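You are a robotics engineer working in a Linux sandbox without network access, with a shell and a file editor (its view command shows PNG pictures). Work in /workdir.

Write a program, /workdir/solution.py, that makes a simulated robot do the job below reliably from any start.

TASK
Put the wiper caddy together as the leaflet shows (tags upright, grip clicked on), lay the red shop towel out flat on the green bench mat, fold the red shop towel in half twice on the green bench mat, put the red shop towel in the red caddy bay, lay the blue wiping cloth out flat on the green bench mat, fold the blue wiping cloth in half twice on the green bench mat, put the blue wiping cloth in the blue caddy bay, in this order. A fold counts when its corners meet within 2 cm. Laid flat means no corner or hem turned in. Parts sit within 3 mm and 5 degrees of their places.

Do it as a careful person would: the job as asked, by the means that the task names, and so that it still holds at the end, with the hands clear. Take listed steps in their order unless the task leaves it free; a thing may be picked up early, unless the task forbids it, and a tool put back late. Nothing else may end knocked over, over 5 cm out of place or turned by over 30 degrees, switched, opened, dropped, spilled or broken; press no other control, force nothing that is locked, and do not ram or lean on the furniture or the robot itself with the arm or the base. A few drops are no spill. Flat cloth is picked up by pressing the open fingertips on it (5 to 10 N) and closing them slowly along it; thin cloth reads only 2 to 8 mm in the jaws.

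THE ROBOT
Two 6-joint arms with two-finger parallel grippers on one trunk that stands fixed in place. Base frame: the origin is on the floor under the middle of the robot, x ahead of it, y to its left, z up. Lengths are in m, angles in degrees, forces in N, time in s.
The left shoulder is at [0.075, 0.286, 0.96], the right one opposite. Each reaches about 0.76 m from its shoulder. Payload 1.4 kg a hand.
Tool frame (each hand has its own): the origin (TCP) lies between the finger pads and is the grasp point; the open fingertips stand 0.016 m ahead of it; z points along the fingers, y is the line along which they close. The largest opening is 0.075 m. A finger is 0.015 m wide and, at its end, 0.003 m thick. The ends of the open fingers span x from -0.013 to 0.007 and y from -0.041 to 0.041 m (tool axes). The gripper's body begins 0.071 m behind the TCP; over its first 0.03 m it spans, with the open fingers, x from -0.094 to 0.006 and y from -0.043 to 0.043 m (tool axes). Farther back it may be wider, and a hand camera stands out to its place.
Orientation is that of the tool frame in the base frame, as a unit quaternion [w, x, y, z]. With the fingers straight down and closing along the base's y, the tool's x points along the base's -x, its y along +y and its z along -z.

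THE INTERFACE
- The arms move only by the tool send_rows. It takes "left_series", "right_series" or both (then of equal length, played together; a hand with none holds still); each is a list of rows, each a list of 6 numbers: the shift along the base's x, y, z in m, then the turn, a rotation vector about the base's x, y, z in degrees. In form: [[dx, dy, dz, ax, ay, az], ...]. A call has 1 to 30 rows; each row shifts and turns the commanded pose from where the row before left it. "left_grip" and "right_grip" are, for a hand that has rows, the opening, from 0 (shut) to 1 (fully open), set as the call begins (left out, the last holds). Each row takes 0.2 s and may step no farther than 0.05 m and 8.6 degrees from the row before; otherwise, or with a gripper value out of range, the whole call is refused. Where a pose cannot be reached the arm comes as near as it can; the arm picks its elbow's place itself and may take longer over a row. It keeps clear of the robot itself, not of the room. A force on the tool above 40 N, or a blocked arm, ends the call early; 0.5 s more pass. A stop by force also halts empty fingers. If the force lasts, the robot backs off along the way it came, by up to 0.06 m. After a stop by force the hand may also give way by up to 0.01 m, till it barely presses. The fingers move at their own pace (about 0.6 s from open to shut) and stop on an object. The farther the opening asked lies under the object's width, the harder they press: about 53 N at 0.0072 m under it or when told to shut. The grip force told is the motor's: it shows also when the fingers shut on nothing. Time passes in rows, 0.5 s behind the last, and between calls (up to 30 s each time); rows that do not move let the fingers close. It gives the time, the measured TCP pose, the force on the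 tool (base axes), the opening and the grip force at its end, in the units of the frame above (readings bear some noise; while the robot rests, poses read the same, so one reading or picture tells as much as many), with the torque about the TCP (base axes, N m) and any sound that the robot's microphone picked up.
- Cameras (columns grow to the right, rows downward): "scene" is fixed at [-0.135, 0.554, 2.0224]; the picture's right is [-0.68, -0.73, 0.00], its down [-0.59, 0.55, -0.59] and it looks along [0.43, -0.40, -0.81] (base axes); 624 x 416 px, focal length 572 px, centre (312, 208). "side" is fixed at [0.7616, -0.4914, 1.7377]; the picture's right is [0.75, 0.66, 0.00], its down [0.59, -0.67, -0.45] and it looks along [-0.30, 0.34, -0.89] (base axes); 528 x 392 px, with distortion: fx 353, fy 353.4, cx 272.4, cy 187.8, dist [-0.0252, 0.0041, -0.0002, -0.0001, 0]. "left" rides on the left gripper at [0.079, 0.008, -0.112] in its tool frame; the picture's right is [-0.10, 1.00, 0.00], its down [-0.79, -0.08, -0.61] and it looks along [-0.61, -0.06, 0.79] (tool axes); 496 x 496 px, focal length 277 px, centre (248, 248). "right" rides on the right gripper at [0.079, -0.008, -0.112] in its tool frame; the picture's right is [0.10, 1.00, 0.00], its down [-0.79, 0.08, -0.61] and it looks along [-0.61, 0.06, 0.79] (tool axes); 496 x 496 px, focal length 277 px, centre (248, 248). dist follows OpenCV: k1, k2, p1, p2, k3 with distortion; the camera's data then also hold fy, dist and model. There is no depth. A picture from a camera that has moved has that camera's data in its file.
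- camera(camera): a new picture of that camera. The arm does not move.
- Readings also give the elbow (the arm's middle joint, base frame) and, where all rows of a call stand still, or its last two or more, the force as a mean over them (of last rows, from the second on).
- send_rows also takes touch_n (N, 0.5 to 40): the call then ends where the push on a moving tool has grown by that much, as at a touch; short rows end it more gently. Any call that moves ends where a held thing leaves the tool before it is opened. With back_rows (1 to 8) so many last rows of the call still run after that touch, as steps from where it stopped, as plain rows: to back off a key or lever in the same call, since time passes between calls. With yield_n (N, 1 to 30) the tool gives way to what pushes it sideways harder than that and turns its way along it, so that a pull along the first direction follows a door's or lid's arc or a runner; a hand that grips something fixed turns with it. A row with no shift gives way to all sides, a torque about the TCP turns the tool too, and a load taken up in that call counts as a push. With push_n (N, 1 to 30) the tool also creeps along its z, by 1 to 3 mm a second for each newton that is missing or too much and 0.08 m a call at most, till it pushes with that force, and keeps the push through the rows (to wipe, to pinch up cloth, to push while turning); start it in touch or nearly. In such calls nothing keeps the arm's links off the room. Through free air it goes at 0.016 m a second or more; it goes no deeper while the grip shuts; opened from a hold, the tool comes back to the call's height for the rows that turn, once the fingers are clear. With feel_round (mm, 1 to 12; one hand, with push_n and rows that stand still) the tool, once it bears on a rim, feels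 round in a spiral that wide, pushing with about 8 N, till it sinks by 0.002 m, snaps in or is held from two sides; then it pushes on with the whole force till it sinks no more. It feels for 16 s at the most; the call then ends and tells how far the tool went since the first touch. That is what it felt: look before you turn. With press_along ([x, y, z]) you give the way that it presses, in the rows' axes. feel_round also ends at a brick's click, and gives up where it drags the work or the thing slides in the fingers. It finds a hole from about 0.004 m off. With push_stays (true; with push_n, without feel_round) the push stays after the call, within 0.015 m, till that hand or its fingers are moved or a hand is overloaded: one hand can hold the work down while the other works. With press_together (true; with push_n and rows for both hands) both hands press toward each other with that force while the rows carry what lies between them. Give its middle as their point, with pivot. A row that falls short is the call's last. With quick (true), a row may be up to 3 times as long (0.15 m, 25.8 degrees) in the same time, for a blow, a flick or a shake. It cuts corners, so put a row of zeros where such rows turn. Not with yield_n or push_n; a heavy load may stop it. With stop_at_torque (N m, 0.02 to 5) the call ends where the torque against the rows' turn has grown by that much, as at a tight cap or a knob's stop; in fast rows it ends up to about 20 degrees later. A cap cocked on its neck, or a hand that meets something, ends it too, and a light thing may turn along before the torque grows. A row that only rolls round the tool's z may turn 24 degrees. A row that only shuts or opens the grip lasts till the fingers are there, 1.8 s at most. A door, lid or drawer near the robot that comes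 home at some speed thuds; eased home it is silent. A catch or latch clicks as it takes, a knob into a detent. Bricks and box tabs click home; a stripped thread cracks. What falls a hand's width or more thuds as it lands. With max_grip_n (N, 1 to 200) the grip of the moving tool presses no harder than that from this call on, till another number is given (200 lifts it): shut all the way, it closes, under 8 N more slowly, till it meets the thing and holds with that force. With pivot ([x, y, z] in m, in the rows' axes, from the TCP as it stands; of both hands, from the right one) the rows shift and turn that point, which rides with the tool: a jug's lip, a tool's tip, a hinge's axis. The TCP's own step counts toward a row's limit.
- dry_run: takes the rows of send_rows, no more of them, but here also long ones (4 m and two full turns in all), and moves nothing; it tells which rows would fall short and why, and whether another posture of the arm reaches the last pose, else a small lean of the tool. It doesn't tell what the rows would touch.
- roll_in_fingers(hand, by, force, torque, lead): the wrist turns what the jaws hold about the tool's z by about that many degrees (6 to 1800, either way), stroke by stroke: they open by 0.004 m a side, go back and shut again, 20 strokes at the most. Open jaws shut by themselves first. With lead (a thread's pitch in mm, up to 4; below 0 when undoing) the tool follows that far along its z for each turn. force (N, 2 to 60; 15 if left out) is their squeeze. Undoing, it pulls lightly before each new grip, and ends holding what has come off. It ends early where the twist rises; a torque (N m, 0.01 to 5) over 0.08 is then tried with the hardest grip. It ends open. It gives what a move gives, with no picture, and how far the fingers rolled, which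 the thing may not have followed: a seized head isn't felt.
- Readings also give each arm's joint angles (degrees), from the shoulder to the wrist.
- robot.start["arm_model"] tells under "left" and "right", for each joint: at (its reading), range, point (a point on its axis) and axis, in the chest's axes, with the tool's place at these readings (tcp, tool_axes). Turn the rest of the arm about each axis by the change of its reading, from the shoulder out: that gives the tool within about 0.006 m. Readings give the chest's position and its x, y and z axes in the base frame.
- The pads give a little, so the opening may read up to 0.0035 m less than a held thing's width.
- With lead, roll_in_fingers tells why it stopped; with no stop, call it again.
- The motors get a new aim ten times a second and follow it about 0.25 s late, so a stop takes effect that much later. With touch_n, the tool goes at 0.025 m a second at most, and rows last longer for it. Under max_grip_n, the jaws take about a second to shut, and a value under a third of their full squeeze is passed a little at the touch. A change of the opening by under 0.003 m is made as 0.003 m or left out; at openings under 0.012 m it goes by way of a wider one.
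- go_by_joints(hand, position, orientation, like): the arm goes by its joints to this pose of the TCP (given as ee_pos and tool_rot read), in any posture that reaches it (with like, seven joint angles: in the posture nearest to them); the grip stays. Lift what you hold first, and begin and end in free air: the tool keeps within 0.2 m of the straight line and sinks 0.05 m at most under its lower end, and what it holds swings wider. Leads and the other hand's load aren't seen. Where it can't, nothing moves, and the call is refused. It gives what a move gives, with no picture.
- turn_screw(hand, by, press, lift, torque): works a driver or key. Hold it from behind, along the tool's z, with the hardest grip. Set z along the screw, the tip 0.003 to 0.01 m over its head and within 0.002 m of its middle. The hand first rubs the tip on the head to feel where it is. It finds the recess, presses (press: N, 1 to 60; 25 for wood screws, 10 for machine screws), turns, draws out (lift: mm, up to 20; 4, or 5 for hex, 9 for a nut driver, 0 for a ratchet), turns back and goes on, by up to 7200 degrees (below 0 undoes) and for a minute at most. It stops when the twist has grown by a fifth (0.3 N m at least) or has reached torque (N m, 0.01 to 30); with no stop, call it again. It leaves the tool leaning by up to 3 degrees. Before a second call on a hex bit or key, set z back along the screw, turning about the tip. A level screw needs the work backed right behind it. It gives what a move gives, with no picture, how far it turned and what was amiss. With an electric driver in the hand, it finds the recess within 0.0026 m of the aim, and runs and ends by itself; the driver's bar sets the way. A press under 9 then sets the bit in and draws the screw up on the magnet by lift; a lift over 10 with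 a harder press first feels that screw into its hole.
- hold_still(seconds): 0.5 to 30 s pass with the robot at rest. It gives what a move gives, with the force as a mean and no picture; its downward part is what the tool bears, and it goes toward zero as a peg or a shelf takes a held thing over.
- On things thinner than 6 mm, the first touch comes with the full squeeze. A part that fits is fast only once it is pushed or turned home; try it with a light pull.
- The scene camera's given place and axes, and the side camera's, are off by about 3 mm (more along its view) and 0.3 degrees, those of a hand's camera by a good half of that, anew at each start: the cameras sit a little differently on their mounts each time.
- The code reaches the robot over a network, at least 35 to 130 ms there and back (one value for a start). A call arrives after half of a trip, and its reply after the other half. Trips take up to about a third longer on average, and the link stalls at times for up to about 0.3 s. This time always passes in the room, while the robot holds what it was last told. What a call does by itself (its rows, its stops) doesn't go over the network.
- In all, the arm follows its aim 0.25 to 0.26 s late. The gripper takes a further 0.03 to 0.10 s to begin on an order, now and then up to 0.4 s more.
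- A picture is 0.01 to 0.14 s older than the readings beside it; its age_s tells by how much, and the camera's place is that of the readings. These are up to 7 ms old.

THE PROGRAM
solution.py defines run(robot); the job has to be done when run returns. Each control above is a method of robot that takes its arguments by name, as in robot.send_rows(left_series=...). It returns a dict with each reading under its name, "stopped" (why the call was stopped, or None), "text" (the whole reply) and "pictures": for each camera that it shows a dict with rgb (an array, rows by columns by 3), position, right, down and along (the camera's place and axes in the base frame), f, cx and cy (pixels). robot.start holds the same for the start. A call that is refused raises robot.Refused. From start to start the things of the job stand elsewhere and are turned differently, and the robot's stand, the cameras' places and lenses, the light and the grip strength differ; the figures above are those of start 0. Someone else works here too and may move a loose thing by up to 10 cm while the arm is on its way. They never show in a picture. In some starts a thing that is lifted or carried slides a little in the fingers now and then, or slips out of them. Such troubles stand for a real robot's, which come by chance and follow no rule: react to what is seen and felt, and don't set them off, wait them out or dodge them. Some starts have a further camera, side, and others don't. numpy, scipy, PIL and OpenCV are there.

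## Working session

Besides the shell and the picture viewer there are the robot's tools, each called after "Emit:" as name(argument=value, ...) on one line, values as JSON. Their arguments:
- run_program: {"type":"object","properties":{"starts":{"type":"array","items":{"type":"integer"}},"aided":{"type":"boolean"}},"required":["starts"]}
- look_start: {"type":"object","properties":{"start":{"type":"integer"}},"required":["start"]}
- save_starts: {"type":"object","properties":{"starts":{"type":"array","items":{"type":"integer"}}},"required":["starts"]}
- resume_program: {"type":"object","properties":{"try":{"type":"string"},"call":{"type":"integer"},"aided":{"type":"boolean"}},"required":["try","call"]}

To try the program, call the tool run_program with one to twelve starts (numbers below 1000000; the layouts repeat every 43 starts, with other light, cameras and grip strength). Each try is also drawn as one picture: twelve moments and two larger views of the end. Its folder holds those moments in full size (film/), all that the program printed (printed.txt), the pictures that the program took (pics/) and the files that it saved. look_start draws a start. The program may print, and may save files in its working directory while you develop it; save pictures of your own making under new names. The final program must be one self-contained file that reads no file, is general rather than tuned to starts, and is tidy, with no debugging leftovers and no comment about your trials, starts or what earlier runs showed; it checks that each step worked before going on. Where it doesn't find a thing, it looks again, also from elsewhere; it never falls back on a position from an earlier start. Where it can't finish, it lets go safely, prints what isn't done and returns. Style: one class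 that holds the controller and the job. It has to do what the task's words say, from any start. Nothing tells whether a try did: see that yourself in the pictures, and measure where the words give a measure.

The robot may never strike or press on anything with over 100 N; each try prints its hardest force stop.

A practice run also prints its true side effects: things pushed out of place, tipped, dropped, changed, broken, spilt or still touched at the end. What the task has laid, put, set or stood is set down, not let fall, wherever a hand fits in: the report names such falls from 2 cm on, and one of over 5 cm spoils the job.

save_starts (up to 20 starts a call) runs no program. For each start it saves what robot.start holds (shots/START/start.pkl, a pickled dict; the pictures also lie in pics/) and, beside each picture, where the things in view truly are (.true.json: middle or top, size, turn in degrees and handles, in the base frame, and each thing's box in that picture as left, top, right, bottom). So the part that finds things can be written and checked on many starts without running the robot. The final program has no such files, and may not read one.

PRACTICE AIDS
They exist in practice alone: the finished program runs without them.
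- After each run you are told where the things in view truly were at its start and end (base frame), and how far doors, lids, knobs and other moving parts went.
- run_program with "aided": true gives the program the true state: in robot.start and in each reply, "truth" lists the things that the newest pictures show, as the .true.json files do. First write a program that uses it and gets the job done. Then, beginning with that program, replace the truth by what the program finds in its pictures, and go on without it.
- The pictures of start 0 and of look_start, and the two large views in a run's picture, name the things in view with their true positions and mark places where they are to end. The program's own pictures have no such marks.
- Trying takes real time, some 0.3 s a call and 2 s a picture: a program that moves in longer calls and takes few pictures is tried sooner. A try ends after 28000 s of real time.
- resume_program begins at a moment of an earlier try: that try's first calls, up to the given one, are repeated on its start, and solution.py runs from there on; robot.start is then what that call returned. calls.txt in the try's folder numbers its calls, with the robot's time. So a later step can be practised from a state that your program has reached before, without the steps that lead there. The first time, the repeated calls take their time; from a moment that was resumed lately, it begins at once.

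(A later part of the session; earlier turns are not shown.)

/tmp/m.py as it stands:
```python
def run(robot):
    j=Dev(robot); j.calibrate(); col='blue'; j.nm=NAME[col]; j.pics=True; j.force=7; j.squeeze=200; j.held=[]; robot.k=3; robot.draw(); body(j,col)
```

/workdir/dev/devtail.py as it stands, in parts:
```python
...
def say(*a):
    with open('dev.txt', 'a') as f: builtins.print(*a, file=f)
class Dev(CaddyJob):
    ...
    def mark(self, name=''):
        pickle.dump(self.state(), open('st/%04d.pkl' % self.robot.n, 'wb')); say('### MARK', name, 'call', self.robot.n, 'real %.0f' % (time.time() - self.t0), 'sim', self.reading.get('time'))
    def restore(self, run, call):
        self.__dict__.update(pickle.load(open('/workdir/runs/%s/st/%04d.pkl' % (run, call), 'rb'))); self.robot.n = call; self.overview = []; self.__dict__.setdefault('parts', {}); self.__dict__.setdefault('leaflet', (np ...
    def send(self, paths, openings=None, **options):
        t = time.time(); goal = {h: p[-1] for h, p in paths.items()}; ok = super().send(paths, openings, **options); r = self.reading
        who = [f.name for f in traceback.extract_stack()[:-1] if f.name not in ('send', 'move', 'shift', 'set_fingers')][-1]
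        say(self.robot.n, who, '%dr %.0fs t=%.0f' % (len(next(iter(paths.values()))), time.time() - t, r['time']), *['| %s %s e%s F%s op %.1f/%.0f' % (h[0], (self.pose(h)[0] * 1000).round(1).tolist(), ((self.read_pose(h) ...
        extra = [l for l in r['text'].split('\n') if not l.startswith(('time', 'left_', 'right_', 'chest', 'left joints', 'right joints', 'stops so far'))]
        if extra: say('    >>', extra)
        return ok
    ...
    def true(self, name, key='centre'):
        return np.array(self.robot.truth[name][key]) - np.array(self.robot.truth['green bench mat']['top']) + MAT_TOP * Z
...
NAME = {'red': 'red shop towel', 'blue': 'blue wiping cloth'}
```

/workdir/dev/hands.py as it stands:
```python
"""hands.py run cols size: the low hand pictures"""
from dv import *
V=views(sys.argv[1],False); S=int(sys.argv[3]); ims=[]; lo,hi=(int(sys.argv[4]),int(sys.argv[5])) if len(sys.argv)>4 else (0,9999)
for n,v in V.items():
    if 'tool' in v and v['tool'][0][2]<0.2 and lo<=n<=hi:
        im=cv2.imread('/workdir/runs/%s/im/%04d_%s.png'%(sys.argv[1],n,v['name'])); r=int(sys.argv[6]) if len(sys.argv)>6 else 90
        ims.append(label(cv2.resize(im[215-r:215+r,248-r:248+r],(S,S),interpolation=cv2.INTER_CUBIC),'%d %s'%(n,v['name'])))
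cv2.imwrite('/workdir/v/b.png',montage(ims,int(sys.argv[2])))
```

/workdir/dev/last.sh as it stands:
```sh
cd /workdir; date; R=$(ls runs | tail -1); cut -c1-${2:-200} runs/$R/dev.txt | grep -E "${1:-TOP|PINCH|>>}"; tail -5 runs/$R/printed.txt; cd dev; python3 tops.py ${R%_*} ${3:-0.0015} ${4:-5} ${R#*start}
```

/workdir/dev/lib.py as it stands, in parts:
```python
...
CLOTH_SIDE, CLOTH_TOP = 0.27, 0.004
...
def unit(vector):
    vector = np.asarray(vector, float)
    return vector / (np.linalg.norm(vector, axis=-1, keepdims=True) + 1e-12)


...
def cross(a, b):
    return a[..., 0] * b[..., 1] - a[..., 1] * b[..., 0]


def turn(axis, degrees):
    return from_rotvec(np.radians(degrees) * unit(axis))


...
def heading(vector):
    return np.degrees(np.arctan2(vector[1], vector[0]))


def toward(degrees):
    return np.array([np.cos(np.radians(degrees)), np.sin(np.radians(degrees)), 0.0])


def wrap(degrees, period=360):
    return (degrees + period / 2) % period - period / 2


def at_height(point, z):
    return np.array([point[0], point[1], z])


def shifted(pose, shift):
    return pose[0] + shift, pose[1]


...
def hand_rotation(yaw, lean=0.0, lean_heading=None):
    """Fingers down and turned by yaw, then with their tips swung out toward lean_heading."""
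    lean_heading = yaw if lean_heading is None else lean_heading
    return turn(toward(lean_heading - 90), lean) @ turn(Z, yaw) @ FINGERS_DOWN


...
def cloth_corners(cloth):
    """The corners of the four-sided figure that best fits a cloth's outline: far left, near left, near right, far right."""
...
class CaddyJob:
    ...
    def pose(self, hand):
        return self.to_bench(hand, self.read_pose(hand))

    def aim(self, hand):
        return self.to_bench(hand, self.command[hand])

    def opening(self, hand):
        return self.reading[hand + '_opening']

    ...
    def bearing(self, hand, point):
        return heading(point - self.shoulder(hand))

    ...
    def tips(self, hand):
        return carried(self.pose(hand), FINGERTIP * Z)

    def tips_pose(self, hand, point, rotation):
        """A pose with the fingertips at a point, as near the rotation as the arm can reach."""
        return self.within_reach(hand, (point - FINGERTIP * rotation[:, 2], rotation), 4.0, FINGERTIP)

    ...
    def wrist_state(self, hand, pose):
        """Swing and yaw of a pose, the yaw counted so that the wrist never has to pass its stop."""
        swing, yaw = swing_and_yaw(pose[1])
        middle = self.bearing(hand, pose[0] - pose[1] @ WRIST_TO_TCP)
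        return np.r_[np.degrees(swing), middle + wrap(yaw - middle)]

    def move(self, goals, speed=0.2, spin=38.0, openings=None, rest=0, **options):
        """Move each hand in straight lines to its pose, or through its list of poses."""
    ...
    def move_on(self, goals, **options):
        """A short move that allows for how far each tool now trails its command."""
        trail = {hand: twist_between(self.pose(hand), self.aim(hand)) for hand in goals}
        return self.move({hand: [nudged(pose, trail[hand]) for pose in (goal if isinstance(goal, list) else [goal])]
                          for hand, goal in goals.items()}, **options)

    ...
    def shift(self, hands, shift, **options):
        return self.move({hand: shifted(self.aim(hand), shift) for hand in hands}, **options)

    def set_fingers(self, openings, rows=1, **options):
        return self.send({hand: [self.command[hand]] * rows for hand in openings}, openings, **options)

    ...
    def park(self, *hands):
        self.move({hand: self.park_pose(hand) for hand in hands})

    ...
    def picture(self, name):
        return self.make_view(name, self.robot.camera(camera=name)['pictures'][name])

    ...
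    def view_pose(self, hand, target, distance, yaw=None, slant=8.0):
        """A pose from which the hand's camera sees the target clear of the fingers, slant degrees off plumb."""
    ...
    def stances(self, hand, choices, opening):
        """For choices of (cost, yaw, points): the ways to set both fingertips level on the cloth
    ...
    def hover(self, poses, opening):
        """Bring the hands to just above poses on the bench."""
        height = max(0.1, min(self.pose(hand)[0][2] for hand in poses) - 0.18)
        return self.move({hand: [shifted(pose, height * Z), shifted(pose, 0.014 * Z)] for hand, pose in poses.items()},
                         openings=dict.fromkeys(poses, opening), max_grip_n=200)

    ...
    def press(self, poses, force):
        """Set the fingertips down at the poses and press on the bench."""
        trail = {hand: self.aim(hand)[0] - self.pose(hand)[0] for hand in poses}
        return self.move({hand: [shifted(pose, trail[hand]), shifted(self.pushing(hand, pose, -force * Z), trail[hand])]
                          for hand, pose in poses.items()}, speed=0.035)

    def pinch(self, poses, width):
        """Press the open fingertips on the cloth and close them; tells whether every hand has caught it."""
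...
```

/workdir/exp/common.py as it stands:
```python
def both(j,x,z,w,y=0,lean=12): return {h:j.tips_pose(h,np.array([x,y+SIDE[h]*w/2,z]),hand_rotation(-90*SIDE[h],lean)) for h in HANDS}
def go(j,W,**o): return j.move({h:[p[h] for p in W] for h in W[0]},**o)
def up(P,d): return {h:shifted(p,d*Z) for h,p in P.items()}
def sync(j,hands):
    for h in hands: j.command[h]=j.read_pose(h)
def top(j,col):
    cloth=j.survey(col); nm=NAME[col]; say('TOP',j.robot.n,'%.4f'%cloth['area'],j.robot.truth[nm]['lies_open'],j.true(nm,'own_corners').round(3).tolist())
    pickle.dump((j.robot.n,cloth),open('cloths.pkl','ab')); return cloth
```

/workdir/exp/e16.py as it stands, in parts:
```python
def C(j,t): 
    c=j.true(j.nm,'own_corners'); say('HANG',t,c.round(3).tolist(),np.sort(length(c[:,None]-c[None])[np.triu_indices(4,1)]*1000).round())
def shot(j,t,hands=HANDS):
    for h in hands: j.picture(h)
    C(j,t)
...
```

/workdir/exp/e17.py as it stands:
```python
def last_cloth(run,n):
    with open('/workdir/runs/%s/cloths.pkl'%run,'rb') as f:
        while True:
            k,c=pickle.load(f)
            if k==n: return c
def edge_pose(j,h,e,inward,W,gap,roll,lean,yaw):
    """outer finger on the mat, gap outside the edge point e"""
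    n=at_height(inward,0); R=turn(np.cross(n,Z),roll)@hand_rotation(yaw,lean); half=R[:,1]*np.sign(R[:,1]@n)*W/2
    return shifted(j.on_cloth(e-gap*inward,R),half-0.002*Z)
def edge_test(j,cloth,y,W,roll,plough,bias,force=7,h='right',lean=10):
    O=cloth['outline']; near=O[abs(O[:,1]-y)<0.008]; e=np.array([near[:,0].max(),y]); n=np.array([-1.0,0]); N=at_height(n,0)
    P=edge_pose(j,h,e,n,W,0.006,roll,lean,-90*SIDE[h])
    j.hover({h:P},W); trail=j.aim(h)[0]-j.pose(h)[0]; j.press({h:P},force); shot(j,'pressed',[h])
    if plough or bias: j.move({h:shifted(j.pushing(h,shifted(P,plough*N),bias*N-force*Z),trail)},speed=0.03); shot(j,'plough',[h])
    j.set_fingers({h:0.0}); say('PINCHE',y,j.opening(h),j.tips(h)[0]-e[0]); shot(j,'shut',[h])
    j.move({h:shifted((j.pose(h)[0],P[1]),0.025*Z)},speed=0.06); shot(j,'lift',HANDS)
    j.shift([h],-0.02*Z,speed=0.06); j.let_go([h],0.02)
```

```bash
cd /workdir && bash dev/last.sh "TOP|PINCH|>>|HANG|SIDES|edge_test" 200 0.0015 4; cd dev; python3 hands.py 026_start7 5 260
```

```text
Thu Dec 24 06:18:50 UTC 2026
HANG pressed [[0.107, 0.154, 0.013], [0.106, -0.122, 0.003], [0.108, -0.119, 0.003], [0.091, 0.139, 0.007]] [  4.  23. 259. 261. 273. 276.]
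159 edge_test 1r 5s t=238 | r [80.6, -84.0, 19.4] e[6.3, 4.8, 28.8] F[-2.1, -0.8, 9.0] op 4.0/53  
PINCHE -0.08 0.004 -0.02812887959506126
HANG shut [[0.108, 0.152, 0.014], [0.097, -0.114, 0.013], [0.09, -0.116, 0.003], [0.092, 0.138, 0.008]] [ 12.  22. 252. 254. 266. 269.]
161 edge_test 5r 5s t=240 | r [79.9, -84.6, 39.5] e[-0.8, -0.6, -4.9] F[-1.2, -1.1, 0.3] op 4.0/53  
HANG lift [[0.108, 0.15, 0.015], [0.095, -0.116, 0.026], [0.088, -0.117, 0.018], [0.092, 0.138, 0.008]] [ 11.  21. 255. 255. 267. 268.]
164 edge_test 2r 3s t=241 | r [82.6, -82.8, 26.9] e[1.9, 1.1, 2.5] F[-1.4, 0.2, 0.8] op 4.0/53  
HANG pressed [[0.108, 0.149, 0.014], [0.106, -0.119, 0.009], [0.107, -0.115, 0.005], [0.093, 0.137, 0.009]] [  6.  20. 252. 256. 264. 268.]
170 edge_test 4r 5s t=249 | r [81.7, -9.9, 20.3] e[41.2, 18.1, 34.1] F[5.6, 2.1, 7.7] op 29.7/0  
HANG plough [[0.112, 0.141, 0.013], [0.106, -0.115, 0.01], [0.107, -0.114, 0.006], [0.093, 0.137, 0.01]] [  4.  20. 251. 252. 255. 256.]
172 edge_test 1r 15s t=255 | r [75.3, -13.0, 20.0] e[34.9, 15.0, 33.7] F[2.4, -0.1, 8.9] op 3.2/8  
PINCHE 0.0 0.0032 -0.033468483316170125
HANG shut [[0.115, 0.135, 0.013], [0.108, -0.114, 0.009], [0.109, -0.111, 0.003], [0.095, 0.13, 0.009]] [  7.  21. 241. 244. 246. 249.]
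174 edge_test 6r 4s t=257 | r [77.1, -12.7, 41.2] e[1.8, 0.2, -3.8] F[3.9, 1.8, -0.7] op 3.0/6  
HANG lift [[0.117, 0.13, 0.013], [0.107, -0.107, 0.008], [0.111, -0.106, 0.003], [0.097, 0.125, 0.009]] [  6.  21. 232. 232. 236. 237.]
177 edge_test 2r 3s t=258 | r [77.5, -12.7, 24.8] e[2.1, -0.0, -0.2] F[-0.7, -0.8, 0.4] op 3.0/6  
HANG pressed [[0.112, 0.111, 0.016], [0.108, -0.111, 0.006], [0.112, -0.108, 0.003], [0.096, 0.116, 0.013]] [  6.  17. 219. 222. 225. 227.]
184 edge_test 7r 6s t=269 | r [70.3, 56.1, 21.2] e[51.4, 14.7, 32.5] F[5.3, 1.0, 3.8] op 30.2/2  
HANG plough [[0.108, 0.108, 0.021], [0.108, -0.111, 0.006], [0.112, -0.108, 0.003], [0.094, 0.113, 0.014]] [  6.  16. 217. 220. 222. 225.]
186 edge_test 1r 18s t=275 | r [60.1, 53.7, 20.0] e[41.1, 12.3, 30.9] F[3.3, -1.7, 6.6] op 3.2/23  
PINCHE 0.08 0.0032 -0.05202557419055903
HANG shut [[0.08, 0.1, 0.033], [0.108, -0.112, 0.007], [0.111, -0.109, 0.003], [0.085, 0.099, 0.02]] [  6.  14. 210. 213. 213. 215.]
188 edge_test 6r 7s t=277 | r [60.8, 52.0, 39.5] e[0.7, -1.9, -5.5] F[4.0, 2.5, -0.5] op 3.2/23  
HANG lift [[0.077, 0.103, 0.048], [0.107, -0.112, 0.008], [0.111, -0.109, 0.003], [0.083, 0.104, 0.026]] [  7.  23. 216. 218. 219. 221.]
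191 edge_test 2r 3s t=278 | r [63.3, 55.0, 26.5] e[3.2, 1.2, 1.6] F[-0.7, 0.1, 1.1] op 3.2/23  
TOP 198 0.0342 0.46 [[0.101, 0.111, 0.02], [0.107, -0.113, 0.008], [0.11, -0.109, 0.003], [0.102, 0.113, 0.011]]
```

View /workdir/v/b.png

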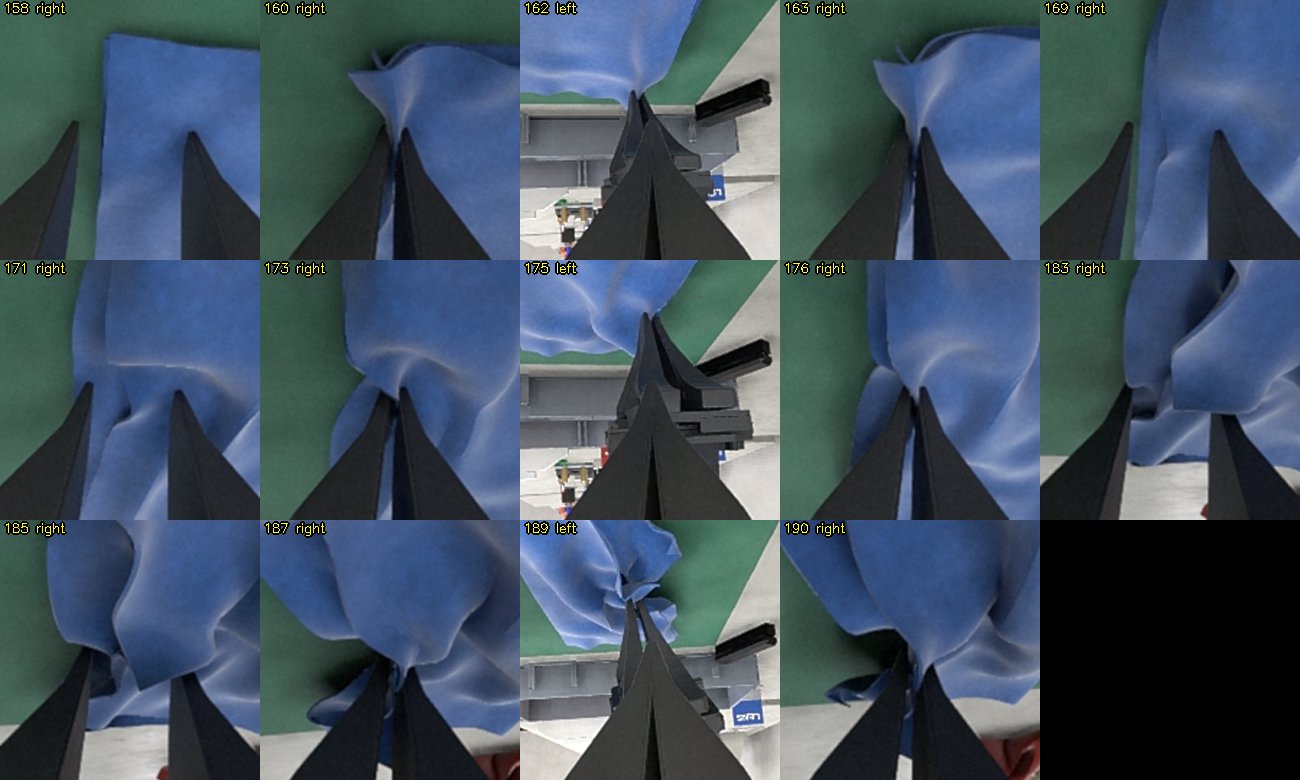

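```bash
cd /workdir && cat >> exp/e17.py <<'EOF'
def fold2b(j,cloth,W=0.06,roll=45):
    c=cloth_corners(cloth); u=unit(c[0]+c[1]-c[2]-c[3]); n=np.array([u[1],-u[0]]); h='right'; yaw=heading(n)
    j.move({'left':j.view_pose('left',[0.04,0.02,0.03],0.36,-60,60)})
    P={h:j.stances(h,[(0,yaw,[(c[1]+c[2])/2+0.014*n])],W)[0][1][0]}
    ok=j.pinch(P,W); say('PINCHB',ok,j.opening(h)); shot(j,'spine')
    j.move({h:shifted(P[h],0.008*Z)},speed=0.06); j.set_fingers({h:0.03})
    Q=shifted(j.stances(h,[(0,yaw,[c.mean(0)+0.004*n])],0.03)[0][1][0],0.006*Z)
    j.move({h:[shifted(P[h],0.04*Z),shifted(Q,0.04*Z)]},speed=0.1); shot(j,'hump')
    j.move_on({h:Q},speed=0.06); j.set_fingers({h:0.0}); say('PINCHB2',j.opening(h)); shot(j,'regrasp')
    L=0.12; lean=10
    def B(y,z,roll=0): return {h:j.tips_pose(h,np.array([0.0,-0.02+y,z+CLOTH_TOP]),turn(X,roll)@hand_rotation(0,lean))}
    go(j,[{h:shifted(j.aim(h),0.11*Z)},B(0.06,L+0.03)],speed=0.1); shot(j,'up'); j.park('left')
    go(j,[B(L+0.045,L+0.03),B(L+0.04,L+0.01),B(L-0.01,L-0.015),B(0.03,0.03,roll),B(0,0.008,roll)],speed=0.1); shot(j,'down',[h])
    go(j,[B(0,0.012,roll)],openings={h:0.022},rest=1); go(j,[B(-0.03,0.03,roll),B(-0.03,0.1,roll/2)],speed=0.1)
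EOF
cat > exp/r.py <<'EOF'
def run(robot):
    j=Dev(robot); j.restore('025_start7',154); col='blue'; j.nm=NAME[col]; j.pics=True; j.force=7; j.squeeze=200
    body(j,col)
def body(j,col):
    cloth=last_cloth('025_start7',154); fold2b(j,cloth); top(j,col); j.mark('f2')
EOF
cat > dev/go.sh <<'EOF'
cd /workdir; ./build.sh "$@" exp/r.py /tmp/m.py && python3 dev/mock.py 1 && ./build.sh "$@" exp/r.py
EOF
cat > dev/see.sh <<'EOF'
cd /workdir; bash dev/last.sh "${1:-TOP|PINCH|>>|HANG|SIDES}" 200 0.0015 4; R=$(ls runs | tail -1); cd dev; python3 hands.py $R 6 200 0 9999 ${2:-130}
python3 -c "
import cv2,numpy as np
a=cv2.imread('/workdir/v/a.png');b=cv2.imread('/workdir/v/b.png');w=max(a.shape[1],b.shape[1])
cv2.imwrite('/workdir/v/c.png',np.vstack([np.pad(i,((0,0),(0,w-i.shape[1]),(0,0))) for i in (b,a)]))"
EOF
sed -i "s/v\['tool'\]\[0\]\[2\]<0.2 and/v['tool'][0][2]<0.25 and/" dev/hands.py
bash dev/go.sh exp/common.py exp/e16.py exp/e17.py
```

```text
ok sim 64 real 6
```

Emit:
resume_program(try="025_start7", call=154, aided=true)

```text
start 7: the program ran to its end; ended at 269 s after 27 calls; force stops 0; side effects: none; picture: runs/027_start7/film.png
truly, at the start (base frame, m): divider middle [0.351, -0.49, 0.788], turned 21.0 degrees; red tag middle [0.528, -0.46, 0.781], turned 5.0 degrees; blue tag middle [0.703, -0.456, 0.781], turned 9.0 degrees; carry grip middle [0.621, -0.136, 0.753], turned 57.0 degrees; red shop towel middle [0.363, 0.343, 0.758], its own corners [[0.408, 0.37, 0.741], [0.451, 0.326, 0.757], [0.299, 0.359, 0.741], [0.326, 0.429, 0.741]], 27% lying open; green bench mat top [0.425, 0.0, 0.742], turned -90.0 degrees; red caddy bay top [0.368, -0.305, 0.744], turned -90.0 degrees; blue wiping cloth middle [0.582, 0.264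, 0.755], its own corners [[0.496, 0.277, 0.741], [0.548, 0.169, 0.744], [0.567, 0.173, 0.761], [0.603, 0.39, 0.741]], 26% lying open; blue caddy bay top [0.562, -0.305, 0.744], turned -90.0 degrees; divider stand middle [0.351, -0.49, 0.753], turned 21.0 degrees; wiper caddy middle [0.465, -0.301, 0.765], turned -90.0 degrees; first tag stand middle [0.528, -0.46, 0.753], turned 5.0 degrees
truly, at the end (base frame, m): divider middle [0.351, -0.49, 0.788], turned 21.0 degrees; red tag middle [0.528, -0.46, 0.781], turned 5.0 degrees; blue tag middle [0.703, -0.456, 0.781], turned 9.0 degrees; carry grip middle [0.621, -0.136, 0.753], turned 57.0 degrees; red shop towel middle [0.363, 0.343, 0.758], its own corners [[0.408, 0.37, 0.741], [0.451, 0.326, 0.757], [0.299, 0.359, 0.741], [0.326, 0.429, 0.741]], 27% lying open; green bench mat top [0.425, 0.0, 0.742], turned -90.0 degrees; red caddy bay top [0.368, -0.305, 0.744], turned -90.0 degrees; blue wiping cloth middle [0.43, 0.057, 0.759], its own corners [[0.471, 0.11, 0.773], [0.461, 0.092, 0.748], [0.425, -0.039, 0.744], [0.483, 0.137, 0.755]], 23% lying open; blue caddy bay top [0.562, -0.305, 0.744], turned -90.0 degrees; wiper caddy middle [0.465, -0.301, 0.765], turned -90.0 degrees
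```

```bash
cd /workdir && bash dev/see.sh
```

```text
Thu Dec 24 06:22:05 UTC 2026
PINCHB True 0.0027
HANG spine [[0.076, 0.135, 0.017], [0.083, -0.11, 0.005], [0.089, -0.116, 0.003], [0.076, 0.131, 0.013]] [  6.   9. 241. 245. 248. 252.]
HANG hump [[0.077, 0.135, 0.017], [0.083, -0.111, 0.005], [0.088, -0.116, 0.003], [0.077, 0.132, 0.013]] [  5.   7. 243. 246. 248. 252.]
PINCHB2 0.002
HANG regrasp [[0.077, 0.136, 0.017], [0.084, -0.11, 0.005], [0.088, -0.116, 0.003], [0.076, 0.133, 0.013]] [  5.   7. 243. 246. 249. 253.]
HANG up [[0.047, 0.047, 0.023], [0.033, 0.027, 0.019], [0.064, -0.105, 0.007], [0.068, 0.129, 0.016]] [ 25.  85. 108. 136. 154. 234.]
HANG down [[0.048, 0.105, 0.036], [0.036, 0.092, 0.009], [0.002, -0.039, 0.003], [0.058, 0.137, 0.016]] [ 32.  39.  51. 135. 155. 185.]
TOP 181 0.0157 0.23 [[0.046, 0.11, 0.033], [0.036, 0.092, 0.008], [0.0, -0.039, 0.004], [0.058, 0.137, 0.015]]
```

View /workdir/v/c.png

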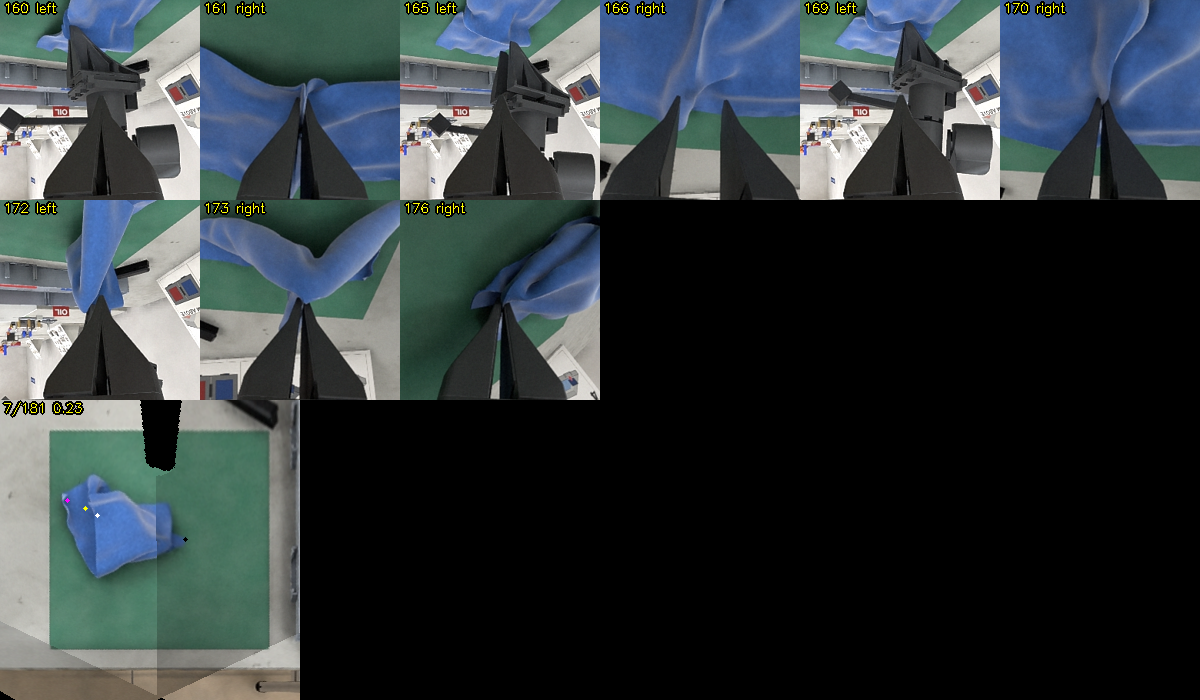

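```bash
cd /workdir && cat >> exp/e17.py <<'EOF'
def edge_pinch(j,h,e,inward,W,force=7,gap=0.006):
    b=j.bearing(h,at_height(e,0)); yaw=b+wrap(heading(inward)+90-b,180)
    P=j.stances(h,[(0,yaw,[e+(W/2-gap)*inward])],W)[0][1][0]
    j.hover({h:P},W); j.press({h:P},force); j.set_fingers({h:0.0}); d=(j.tips(h)[:2]-e)@inward; say('PINCHE',j.opening(h),d,j.wrist_state(h,P).round()); shot(j,'shut',[h])
    j.move({h:shifted((j.pose(h)[0],P[1]),0.02*Z)},speed=0.08)
    return np.degrees(np.arcsin(P[1][:,2]@toward(yaw))),d
def fold2h(j,cloth,W=0.038,ends=(0,3)):
    c=cloth_corners(cloth); u=unit(c[0]+c[1]-c[2]-c[3]); h='right'
    j.move({'left':j.view_pose('left',[0.0,-0.02,0.03],0.42,-80,55)})
    lean,d=edge_pinch(j,h,(c[2]+c[3])/2,u,W); L=CLOTH_SIDE-d; s=CLOTH_SIDE/2-d; y0=-0.08; x0=0.0; yaw=0; trail=np.zeros(3)
    def B(y,z,roll=0): return {h:shifted(j.tips_pose(h,np.array([x0,y0,z+CLOTH_TOP])+y*toward(yaw+90),turn(X,roll)@hand_rotation(yaw,lean)),trail)}
    go(j,[{h:shifted(j.aim(h),0.12*Z+0.04*Y)},B(-0.03,L+0.03)],speed=0.15,rest=2); shot(j,'up'); trail=j.aim(h)[0]-j.pose(h)[0]
    go(j,[B(-0.025,L+0.006),B(0.025,L-0.015),B(0.16,s+0.005)],speed=0.1); shot(j,'half')
    go(j,[B(0.10,s-0.01),B(d+0.03,0.06)],speed=0.1); shot(j,'over')
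    e=j.true(j.nm,'own_corners')[list(ends)].mean(0); x0=e[0]-CLOTH_SIDE/4; y0=e[1]
    go(j,[B(d+0.002,0.04),B(d,0.008)],speed=0.06); shot(j,'down')
    go(j,[B(d-0.012,0.012)],openings={h:0.03},rest=1); go(j,[B(d-0.012,0.1)],speed=0.1)
EOF
sed -i 's/fold2b(j,cloth)/fold2h(j,cloth)/' exp/r.py; bash dev/go.sh exp/common.py exp/e16.py exp/e17.py
```

```text
ok sim 61 real 7
```

Emit:
resume_program(try="025_start7", call=154, aided=true)

```text
start 7: the program ran to its end; ended at 255 s after 23 calls; force stops 0; side effects: none; picture: runs/028_start7/film.png
truly, at the start (base frame, m): divider middle [0.351, -0.49, 0.788], turned 21.0 degrees; red tag middle [0.528, -0.46, 0.781], turned 5.0 degrees; blue tag middle [0.703, -0.456, 0.781], turned 9.0 degrees; carry grip middle [0.621, -0.136, 0.753], turned 57.0 degrees; red shop towel middle [0.363, 0.343, 0.758], its own corners [[0.408, 0.37, 0.741], [0.451, 0.326, 0.757], [0.299, 0.359, 0.741], [0.326, 0.429, 0.741]], 27% lying open; green bench mat top [0.425, 0.0, 0.742], turned -90.0 degrees; red caddy bay top [0.368, -0.305, 0.744], turned -90.0 degrees; blue wiping cloth middle [0.582, 0.264, 0.755], its own corners [[0.496, 0.277, 0.741], [0.548, 0.169, 0.744], [0.567, 0.173, 0.761], [0.603, 0.39, 0.741]], 26% lying open; blue caddy bay top [0.562, -0.305, 0.744], turned -90.0 degrees; divider stand middle [0.351, -0.49, 0.753], turned 21.0 degrees; wiper caddy middle [0.465, -0.301, 0.765], turned -90.0 degrees; first tag stand middle [0.528, -0.46, 0.753], turned 5.0 degrees
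truly, at the end (base frame, m): divider middle [0.351, -0.49, 0.788], turned 21.0 degrees; red tag middle [0.528, -0.46, 0.781], turned 5.0 degrees; blue tag middle [0.703, -0.456, 0.781], turned 9.0 degrees; carry grip middle [0.621, -0.136, 0.753], turned 57.0 degrees; red shop towel middle [0.363, 0.343, 0.758], its own corners [[0.408, 0.37, 0.741], [0.451, 0.326, 0.757], [0.299, 0.359, 0.741], [0.326, 0.429, 0.741]], 27% lying open; green bench mat top [0.425, 0.0, 0.742], turned -90.0 degrees; red caddy bay top [0.368, -0.305, 0.744], turned -90.0 degrees; blue wiping cloth middle [0.396, -0.022, 0.755], its own corners [[0.493, -0.044, 0.743], [0.43, -0.074, 0.747], [0.396, -0.046, 0.75], [0.423, -0.089, 0.749]], 27% lying open; blue caddy bay top [0.562, -0.305, 0.744], turned -90.0 degrees; wiper caddy middle [0.465, -0.301, 0.765], turned -90.0 degrees
```

```bash
cd /workdir && bash dev/see.sh "" 200
```

```text
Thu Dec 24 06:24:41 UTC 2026
PINCHE 0.0022 0.011988792447571136 [ 0. -0.  0. -0.]
HANG shut [[0.112, 0.136, 0.014], [0.09, -0.134, 0.003], [0.106, -0.121, 0.005], [0.092, 0.135, 0.011]] [ 20.  21. 256. 257. 269. 271.]
HANG up [[0.073, -0.122, 0.042], [0.027, -0.143, 0.288], [-0.037, -0.184, 0.13], [0.008, -0.08, 0.015]] [ 82. 154. 161. 175. 251. 281.]
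HANG half [[0.067, -0.043, 0.003], [0.025, 0.041, 0.13], [-0.021, -0.048, 0.021], [0.007, -0.083, 0.013]] [ 46.  73.  90. 148. 158. 171.]
HANG over [[0.068, -0.043, 0.003], [0.027, -0.057, 0.042], [-0.023, -0.045, 0.02], [0.006, -0.087, 0.014]] [46. 51. 56. 58. 77. 93.]
HANG down [[0.068, -0.043, 0.003], [0.004, -0.069, 0.006], [-0.026, -0.045, 0.01], [0.0, -0.088, 0.008]] [20. 39. 50. 69. 82. 94.]
TOP 177 0.0185 0.27 [[0.068, -0.044, 0.003], [0.005, -0.074, 0.007], [-0.029, -0.046, 0.01], [-0.002, -0.089, 0.009]]
```

View /workdir/v/c.png

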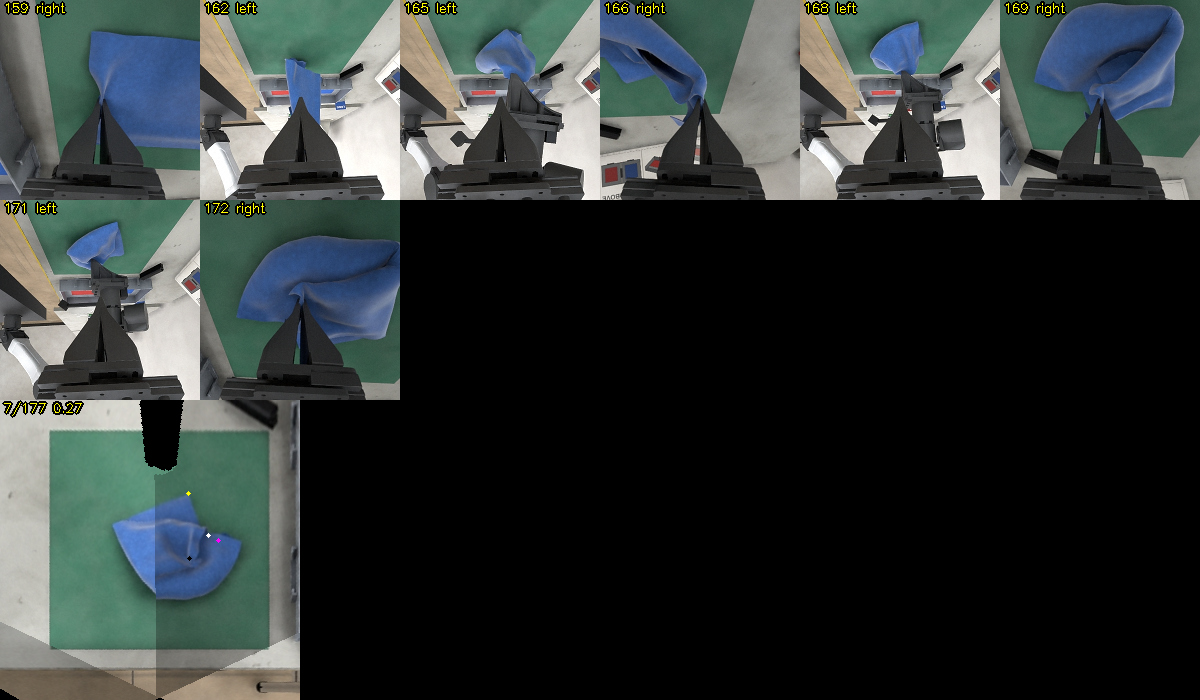

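```bash
cd /workdir && sed -n 1,8p runs/028_start7/dev.txt | cut -c1-200; sed -n 1,8p runs/026_start7/dev.txt | cut -c1-200; cat >> exp/e17.py <<'EOF'
def edge_pinch(j,h,e,inward,W,force=5,gap=0.005,roll=5,lean=10):
    b=j.bearing(h,at_height(e,0)); yaw=b+wrap(heading(inward)+90-b,180); N=at_height(inward,0)
    P=edge_pose(j,h,e,inward,W,gap,roll,lean,yaw)
    def st(t):
        R=j.pose(h)[1]; y=R[:,1]*np.sign(R[:,1]@N); o=j.opening(h)/2; p=j.tips(h)-at_height(e,0)
        say('PINCHE',t,'t %.1f op %.1f outer %.1f inner %.1f along %.1f z %.1f roll %.1f'%(j.reading['time'],2000*o,1000*(p@N-o),1000*(p@N+o),1000*cross(N,p),1000*p[2],np.degrees(np.arcsin(y[2]))),j.reading[h+'_ft_force'])
    j.hover({h:P},W); st('hover'); j.press({h:P},force); st('pressed'); j.picture(h)
    for w in (2*W/3,W/3,0):
        j.shift([h],W/6*N,openings={h:w}); st('step'); j.picture(h)
    j.set_fingers({h:0.0}); st('shut'); d=(j.tips(h)[:2]-e)@inward; C(j,'shut')
    j.move({h:(j.pose(h)[0]+0.02*Z,hand_rotation(yaw,lean))},speed=0.08)
    return lean,d
EOF
bash dev/go.sh exp/common.py exp/e16.py exp/e17.py
```

```text
155 fold2h 8r 2s t=231 | l [-43.5, 185.1, 238.0] e[1.2, -0.5, -0.3] F[1.1, -0.2, 0.6] op 0.0/40  
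156 hover 14r 4s t=234 | r [41.2, -107.3, 36.6] e[1.5, 1.3, 2.5] F[-2.1, -1.9, 0.1] op 38.0/0 {'max_grip_n': 200} 
157 press 7r 6s t=236 | r [40.2, -108.2, 19.1] e[9.4, 6.2, 22.3] F[1.6, 0.4, 8.5] op 38.0/0  
158 edge_pinch 1r 4s t=237 | r [38.8, -109.2, 19.6] e[8.3, 5.0, 22.8] F[0.5, 0.4, 9.0] op 2.2/53  
PINCHE 0.0022 0.011988792447571136 [ 0. -0.  0. -0.]
HANG shut [[0.112, 0.136, 0.014], [0.09, -0.134, 0.003], [0.106, -0.121, 0.005], [0.092, 0.135, 0.011]] [ 20.  21. 256. 257. 269. 271.]
160 edge_pinch 3r 4s t=238 | r [37.7, -110.4, 34.9] e[-1.0, -1.6, -4.9] F[-3.3, -0.2, 0.8] op 2.2/53  
161 go 13r 9s t=242 | r [-0.9, -111.1, 303.5] e[2.4, 1.1, -4.1] F[-0.9, 0.2, -1.0] op 2.2/53  
155 body 7r 1s t=231 | l [44.9, 124.3, 143.4] e[2.3, -1.4, 4.1] F[1.2, -0.3, 0.7] op 0.0/40  
156 hover 20r 4s t=235 | r [98.3, -84.0, 35.0] e[3.9, -0.6, 1.9] F[-0.6, 0.2, 0.1] op 40.0/0 {'max_grip_n': 200} 
157 press 8r 6s t=237 | r [93.5, -82.0, 20.1] e[19.1, 6.7, 30.0] F[2.4, 1.1, 8.8] op 40.0/0  
HANG pressed [[0.107, 0.154, 0.013], [0.106, -0.122, 0.003], [0.108, -0.119, 0.003], [0.091, 0.139, 0.007]] [  4.  23. 259. 261. 273. 276.]
159 edge_test 1r 5s t=238 | r [80.6, -84.0, 19.4] e[6.3, 4.8, 28.8] F[-2.1, -0.8, 9.0] op 4.0/53  
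PINCHE -0.08 0.004 -0.02812887959506126
HANG shut [[0.108, 0.152, 0.014], [0.097, -0.114, 0.013], [0.09, -0.116, 0.003], [0.092, 0.138, 0.008]] [ 12.  22. 252. 254. 266. 269.]
161 edge_test 5r 5s t=240 | r [79.9, -84.6, 39.5] e[-0.8, -0.6, -4.9] F[-1.2, -1.1, 0.3] op 4.0/53  
ok sim 63 real 6
```

Emit:
resume_program(try="025_start7", call=154, aided=true)

```text
start 7: the program ran to its end; ended at 259 s after 29 calls; force stops 0; side effects: none; picture: runs/029_start7/film.png
truly, at the start (base frame, m): divider middle [0.351, -0.49, 0.788], turned 21.0 degrees; red tag middle [0.528, -0.46, 0.781], turned 5.0 degrees; blue tag middle [0.703, -0.456, 0.781], turned 9.0 degrees; carry grip middle [0.621, -0.136, 0.753], turned 57.0 degrees; red shop towel middle [0.363, 0.343, 0.758], its own corners [[0.408, 0.37, 0.741], [0.451, 0.326, 0.757], [0.299, 0.359, 0.741], [0.326, 0.429, 0.741]], 27% lying open; green bench mat top [0.425, 0.0, 0.742], turned -90.0 degrees; red caddy bay top [0.368, -0.305, 0.744], turned -90.0 degrees; blue wiping cloth middle [0.582, 0.264, 0.755], its own corners [[0.496, 0.277, 0.741], [0.548, 0.169, 0.744], [0.567, 0.173, 0.761], [0.603, 0.39, 0.741]], 26% lying open; blue caddy bay top [0.562, -0.305, 0.744], turned -90.0 degrees; divider stand middle [0.351, -0.49, 0.753], turned 21.0 degrees; wiper caddy middle [0.465, -0.301, 0.765], turned -90.0 degrees; first tag stand middle [0.528, -0.46, 0.753], turned 5.0 degrees
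truly, at the end (base frame, m): divider middle [0.351, -0.49, 0.788], turned 21.0 degrees; red tag middle [0.528, -0.46, 0.781], turned 5.0 degrees; blue tag middle [0.703, -0.456, 0.781], turned 9.0 degrees; carry grip middle [0.621, -0.136, 0.753], turned 57.0 degrees; red shop towel middle [0.363, 0.343, 0.758], its own corners [[0.408, 0.37, 0.741], [0.451, 0.326, 0.757], [0.299, 0.359, 0.741], [0.326, 0.429, 0.741]], 27% lying open; green bench mat top [0.425, 0.0, 0.742], turned -90.0 degrees; red caddy bay top [0.368, -0.305, 0.744], turned -90.0 degrees; blue wiping cloth middle [0.421, -0.02, 0.757], its own corners [[0.469, -0.117, 0.743], [0.437, -0.037, 0.763], [0.456, -0.068, 0.759], [0.473, -0.022, 0.745]], 22% lying open; blue caddy bay top [0.562, -0.305, 0.744], turned -90.0 degrees; wiper caddy middle [0.465, -0.301, 0.765], turned -90.0 degrees
```

```bash
cd /workdir && bash dev/see.sh "" 170
```

```text
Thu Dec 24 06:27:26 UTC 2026
PINCHE hover t 234.2 op 38.0 outer -4.7 inner 33.3 along -2.7 z 21.6 roll 5.3 [-0.2, -1.0, 0.1]
PINCHE pressed t 236.0 op 38.0 outer -5.3 inner 32.7 along 0.0 z 5.2 roll 5.1 [0.7, 0.8, 6.3]
PINCHE step t 237.4 op 25.0 outer -0.7 inner 24.3 along 1.0 z 4.3 roll 3.8 [0.9, -2.1, 5.5]
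161 edge_pinch 1r 4s t=239 | r [37.7, -107.4, 24.3] e[15.2, -4.4, 21.6] F[0.3, -0.3, 0.4] op 12.0/6  STOP stopped in row 1 (right hand): the held thing left the tool; the commanded pose is now the mea
    >> ['stopped in row 1 (right hand): the held thing left the tool; the commanded pose is now the measured one']
PINCHE step t 238.9 op 12.0 outer 8.5 inner 20.5 along -1.2 z 8.6 roll 3.3 [0.3, -0.3, 0.4]
PINCHE step t 240.3 op 7.5 outer 15.9 inner 23.4 along -0.5 z 8.0 roll 3.2 [-0.5, -1.2, 1.6]
PINCHE shut t 241.1 op 7.5 outer 15.9 inner 23.4 along -0.5 z 8.0 roll 3.2 [0.4, -0.9, 1.1]
HANG shut [[0.112, 0.144, 0.012], [0.092, -0.127, 0.003], [0.104, -0.12, 0.004], [0.093, 0.138, 0.01]] [ 14.  20. 258. 264. 265. 272.]
HANG up [[0.051, -0.144, 0.022], [0.023, -0.134, 0.248], [0.035, -0.166, 0.099], [0.05, -0.024, 0.01]] [ 82. 121. 153. 168. 228. 264.]
HANG half [[0.043, -0.117, 0.003], [0.022, 0.052, 0.097], [0.032, -0.064, 0.019], [0.048, -0.022, 0.005]] [ 47.  56.  95. 121. 140. 195.]
HANG over [[0.043, -0.117, 0.003], [0.011, -0.041, 0.032], [0.031, -0.064, 0.019], [0.048, -0.022, 0.004]] [33. 48. 50. 57. 87. 95.]
HANG down [[0.043, -0.118, 0.003], [0.013, -0.037, 0.02], [0.031, -0.068, 0.019], [0.048, -0.022, 0.005]] [36. 41. 51. 54. 88. 96.]
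TOP 183 0.0161 0.22 [[0.044, -0.117, 0.003], [0.012, -0.037, 0.023], [0.031, -0.068, 0.019], [0.048, -0.022, 0.005]]
```

View /workdir/v/c.png

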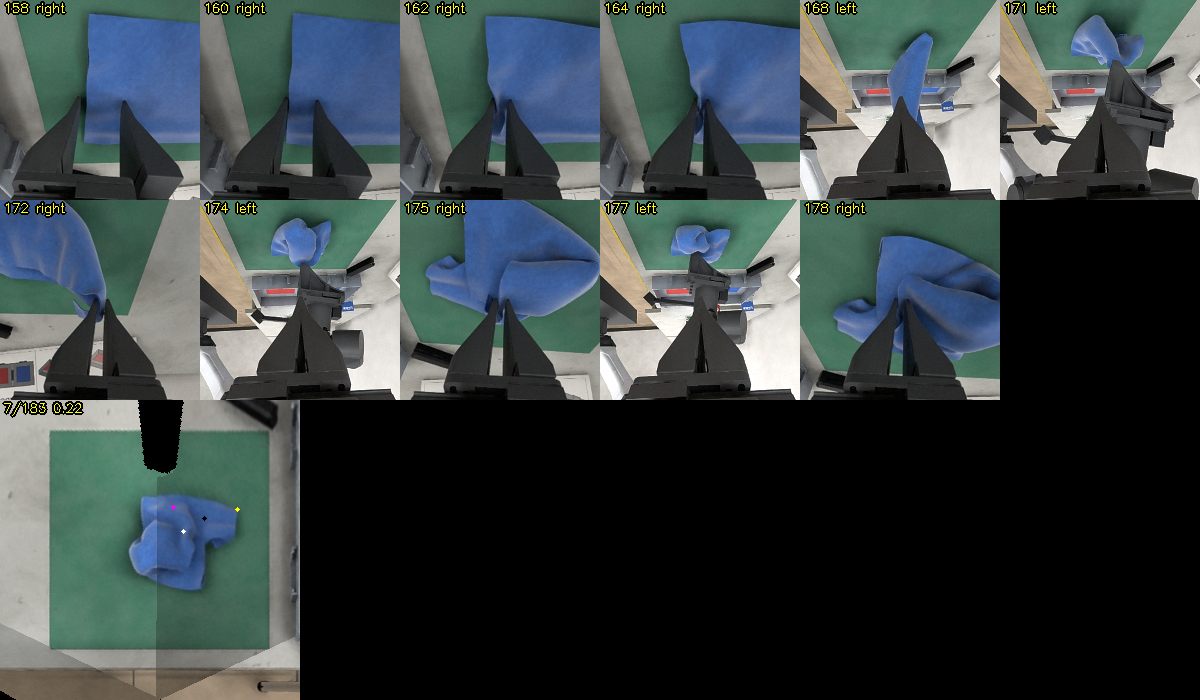

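```bash
cd /workdir && cat >> exp/e17.py <<'EOF'
def edge_pinch(j,h,e,inward,W,force=7,gap=0.004,roll=2.5,lean=10,follow=0.028):
    b=j.bearing(h,at_height(e,0)); yaw=b+wrap(heading(inward)+90-b,180); N=at_height(inward,0)
    P=edge_pose(j,h,e,inward,W,gap,roll,lean,yaw)
    def st(t):
        R=j.pose(h)[1]; y=R[:,1]*np.sign(R[:,1]@N); o=j.opening(h)/2; p=j.tips(h)-at_height(e,0)
        say('PINCHE',t,'t %.1f op %.1f outer %.1f inner %.1f along %.1f z %.1f roll %.1f'%(j.reading['time'],2000*o,1000*(p@N-o),1000*(p@N+o),1000*cross(N,p),1000*p[2],np.degrees(np.arcsin(y[2]))),j.reading[h+'_ft_force'],j.reading[h+'_grip_force'])
    j.hover({h:P},W); j.press({h:P},force); st('pressed')
    if follow: j.shift([h],follow*N,speed=follow/0.8,openings={h:0.0},max_grip_n=45); st('step')
    j.set_fingers({h:0.0},max_grip_n=200); st('shut'); d=(j.tips(h)[:2]-e)@inward; shot(j,'shut',[h])
    j.move({h:(j.pose(h)[0]+0.03*Z,hand_rotation(yaw,lean))},speed=0.08); shot(j,'lift',[h]); st('lift')
    return lean,d
EOF
cat > exp/r.py <<'EOF'
def run(robot):
    j=Dev(robot); j.restore('025_start7',154); col='blue'; j.nm=NAME[col]; j.pics=True; j.force=7; j.squeeze=200
    body(j,col)
def body(j,col):
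    cloth=last_cloth('025_start7',154); fold2h(j,cloth,0.044); top(j,col); j.mark('f2')
EOF
sed -i "s/    lean,d=edge_pinch(j,h,(c\[2\]+c\[3\])\/2,u,W); L/    lean,d=edge_pinch(j,h,(c[2]+c[3])\/2,u,W)\n    if j.opening(h)<0.0027 and 'mock' not in os.getcwd(): return\n    L/" exp/e17.py
bash dev/go.sh exp/common.py exp/e16.py exp/e17.py
```

```text
ok sim 62 real 6
```

Emit:
resume_program(try="025_start7", call=154, aided=true)

```text
start 7: the program ran to its end; ended at 257 s after 25 calls; force stops 0; side effects: none; picture: runs/030_start7/film.png
truly, at the start (base frame, m): divider middle [0.351, -0.49, 0.788], turned 21.0 degrees; red tag middle [0.528, -0.46, 0.781], turned 5.0 degrees; blue tag middle [0.703, -0.456, 0.781], turned 9.0 degrees; carry grip middle [0.621, -0.136, 0.753], turned 57.0 degrees; red shop towel middle [0.363, 0.343, 0.758], its own corners [[0.408, 0.37, 0.741], [0.451, 0.326, 0.757], [0.299, 0.359, 0.741], [0.326, 0.429, 0.741]], 27% lying open; green bench mat top [0.425, 0.0, 0.742], turned -90.0 degrees; red caddy bay top [0.368, -0.305, 0.744], turned -90.0 degrees; blue wiping cloth middle [0.582, 0.264, 0.755], its own corners [[0.496, 0.277, 0.741], [0.548, 0.169, 0.744], [0.567, 0.173, 0.761], [0.603, 0.39, 0.741]], 26% lying open; blue caddy bay top [0.562, -0.305, 0.744], turned -90.0 degrees; divider stand middle [0.351, -0.49, 0.753], turned 21.0 degrees; wiper caddy middle [0.465, -0.301, 0.765], turned -90.0 degrees; first tag stand middle [0.528, -0.46, 0.753], turned 5.0 degrees
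truly, at the end (base frame, m): divider middle [0.351, -0.49, 0.788], turned 21.0 degrees; red tag middle [0.528, -0.46, 0.781], turned 5.0 degrees; blue tag middle [0.703, -0.456, 0.781], turned 9.0 degrees; carry grip middle [0.621, -0.136, 0.753], turned 57.0 degrees; red shop towel middle [0.363, 0.343, 0.758], its own corners [[0.408, 0.37, 0.741], [0.451, 0.326, 0.757], [0.299, 0.359, 0.741], [0.326, 0.429, 0.741]], 27% lying open; green bench mat top [0.425, 0.0, 0.742], turned -90.0 degrees; red caddy bay top [0.368, -0.305, 0.744], turned -90.0 degrees; blue wiping cloth middle [0.422, -0.036, 0.758], its own corners [[0.459, -0.133, 0.743], [0.424, -0.026, 0.77], [0.365, -0.018, 0.743], [0.469, -0.041, 0.747]], 18% lying open; blue caddy bay top [0.562, -0.305, 0.744], turned -90.0 degrees; wiper caddy middle [0.465, -0.301, 0.765], turned -90.0 degrees
```

```bash
cd /workdir && bash dev/see.sh "" 170
```

```text
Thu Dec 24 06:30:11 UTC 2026
PINCHE pressed t 236.4 op 43.7 outer -5.1 inner 38.6 along -0.4 z 3.8 roll 2.5 [-1.8, -0.7, 7.8] 0.1
PINCHE step t 237.8 op 7.5 outer 28.1 inner 35.6 along 1.6 z 4.1 roll 0.5 [-2.4, -2.8, 9.6] 30.0
PINCHE shut t 238.5 op 7.5 outer 28.1 inner 35.6 along 1.6 z 4.4 roll 0.5 [-0.8, -3.7, 9.4] 30.1
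HANG shut [[0.107, 0.148, 0.015], [0.077, -0.123, 0.007], [0.081, -0.119, 0.006], [0.093, 0.138, 0.009]] [  6.  18. 257. 261. 268. 273.]
HANG lift [[0.108, 0.147, 0.015], [0.07, -0.117, 0.012], [0.089, -0.12, 0.003], [0.092, 0.138, 0.009]] [ 19.  21. 256. 258. 267. 268.]
PINCHE lift t 240.0 op 7.0 outer 28.1 inner 35.1 along 1.2 z 30.7 roll -0.1 [2.3, 1.4, -1.8] 28.6
HANG up [[0.031, -0.156, 0.017], [0.011, -0.145, 0.251], [-0.084, -0.16, 0.102], [0.043, -0.046, 0.015]] [111. 143. 177. 192. 235. 258.]
HANG half [[0.036, -0.132, 0.003], [0.021, 0.049, 0.088], [-0.055, -0.019, 0.003], [0.043, -0.042, 0.012]] [ 91. 101. 121. 133. 145. 201.]
HANG over [[0.034, -0.133, 0.003], [0.017, -0.01, 0.043], [-0.058, -0.021, 0.003], [0.043, -0.043, 0.009]] [ 54.  86.  91. 104. 130. 145.]
HANG down [[0.033, -0.133, 0.003], [0.0, -0.025, 0.026], [-0.058, -0.019, 0.003], [0.044, -0.042, 0.008]] [ 50.  63.  92. 105. 115. 146.]
TOP 179 0.0125 0.18 [[0.034, -0.133, 0.003], [-0.001, -0.026, 0.03], [-0.06, -0.018, 0.003], [0.044, -0.041, 0.007]]
```

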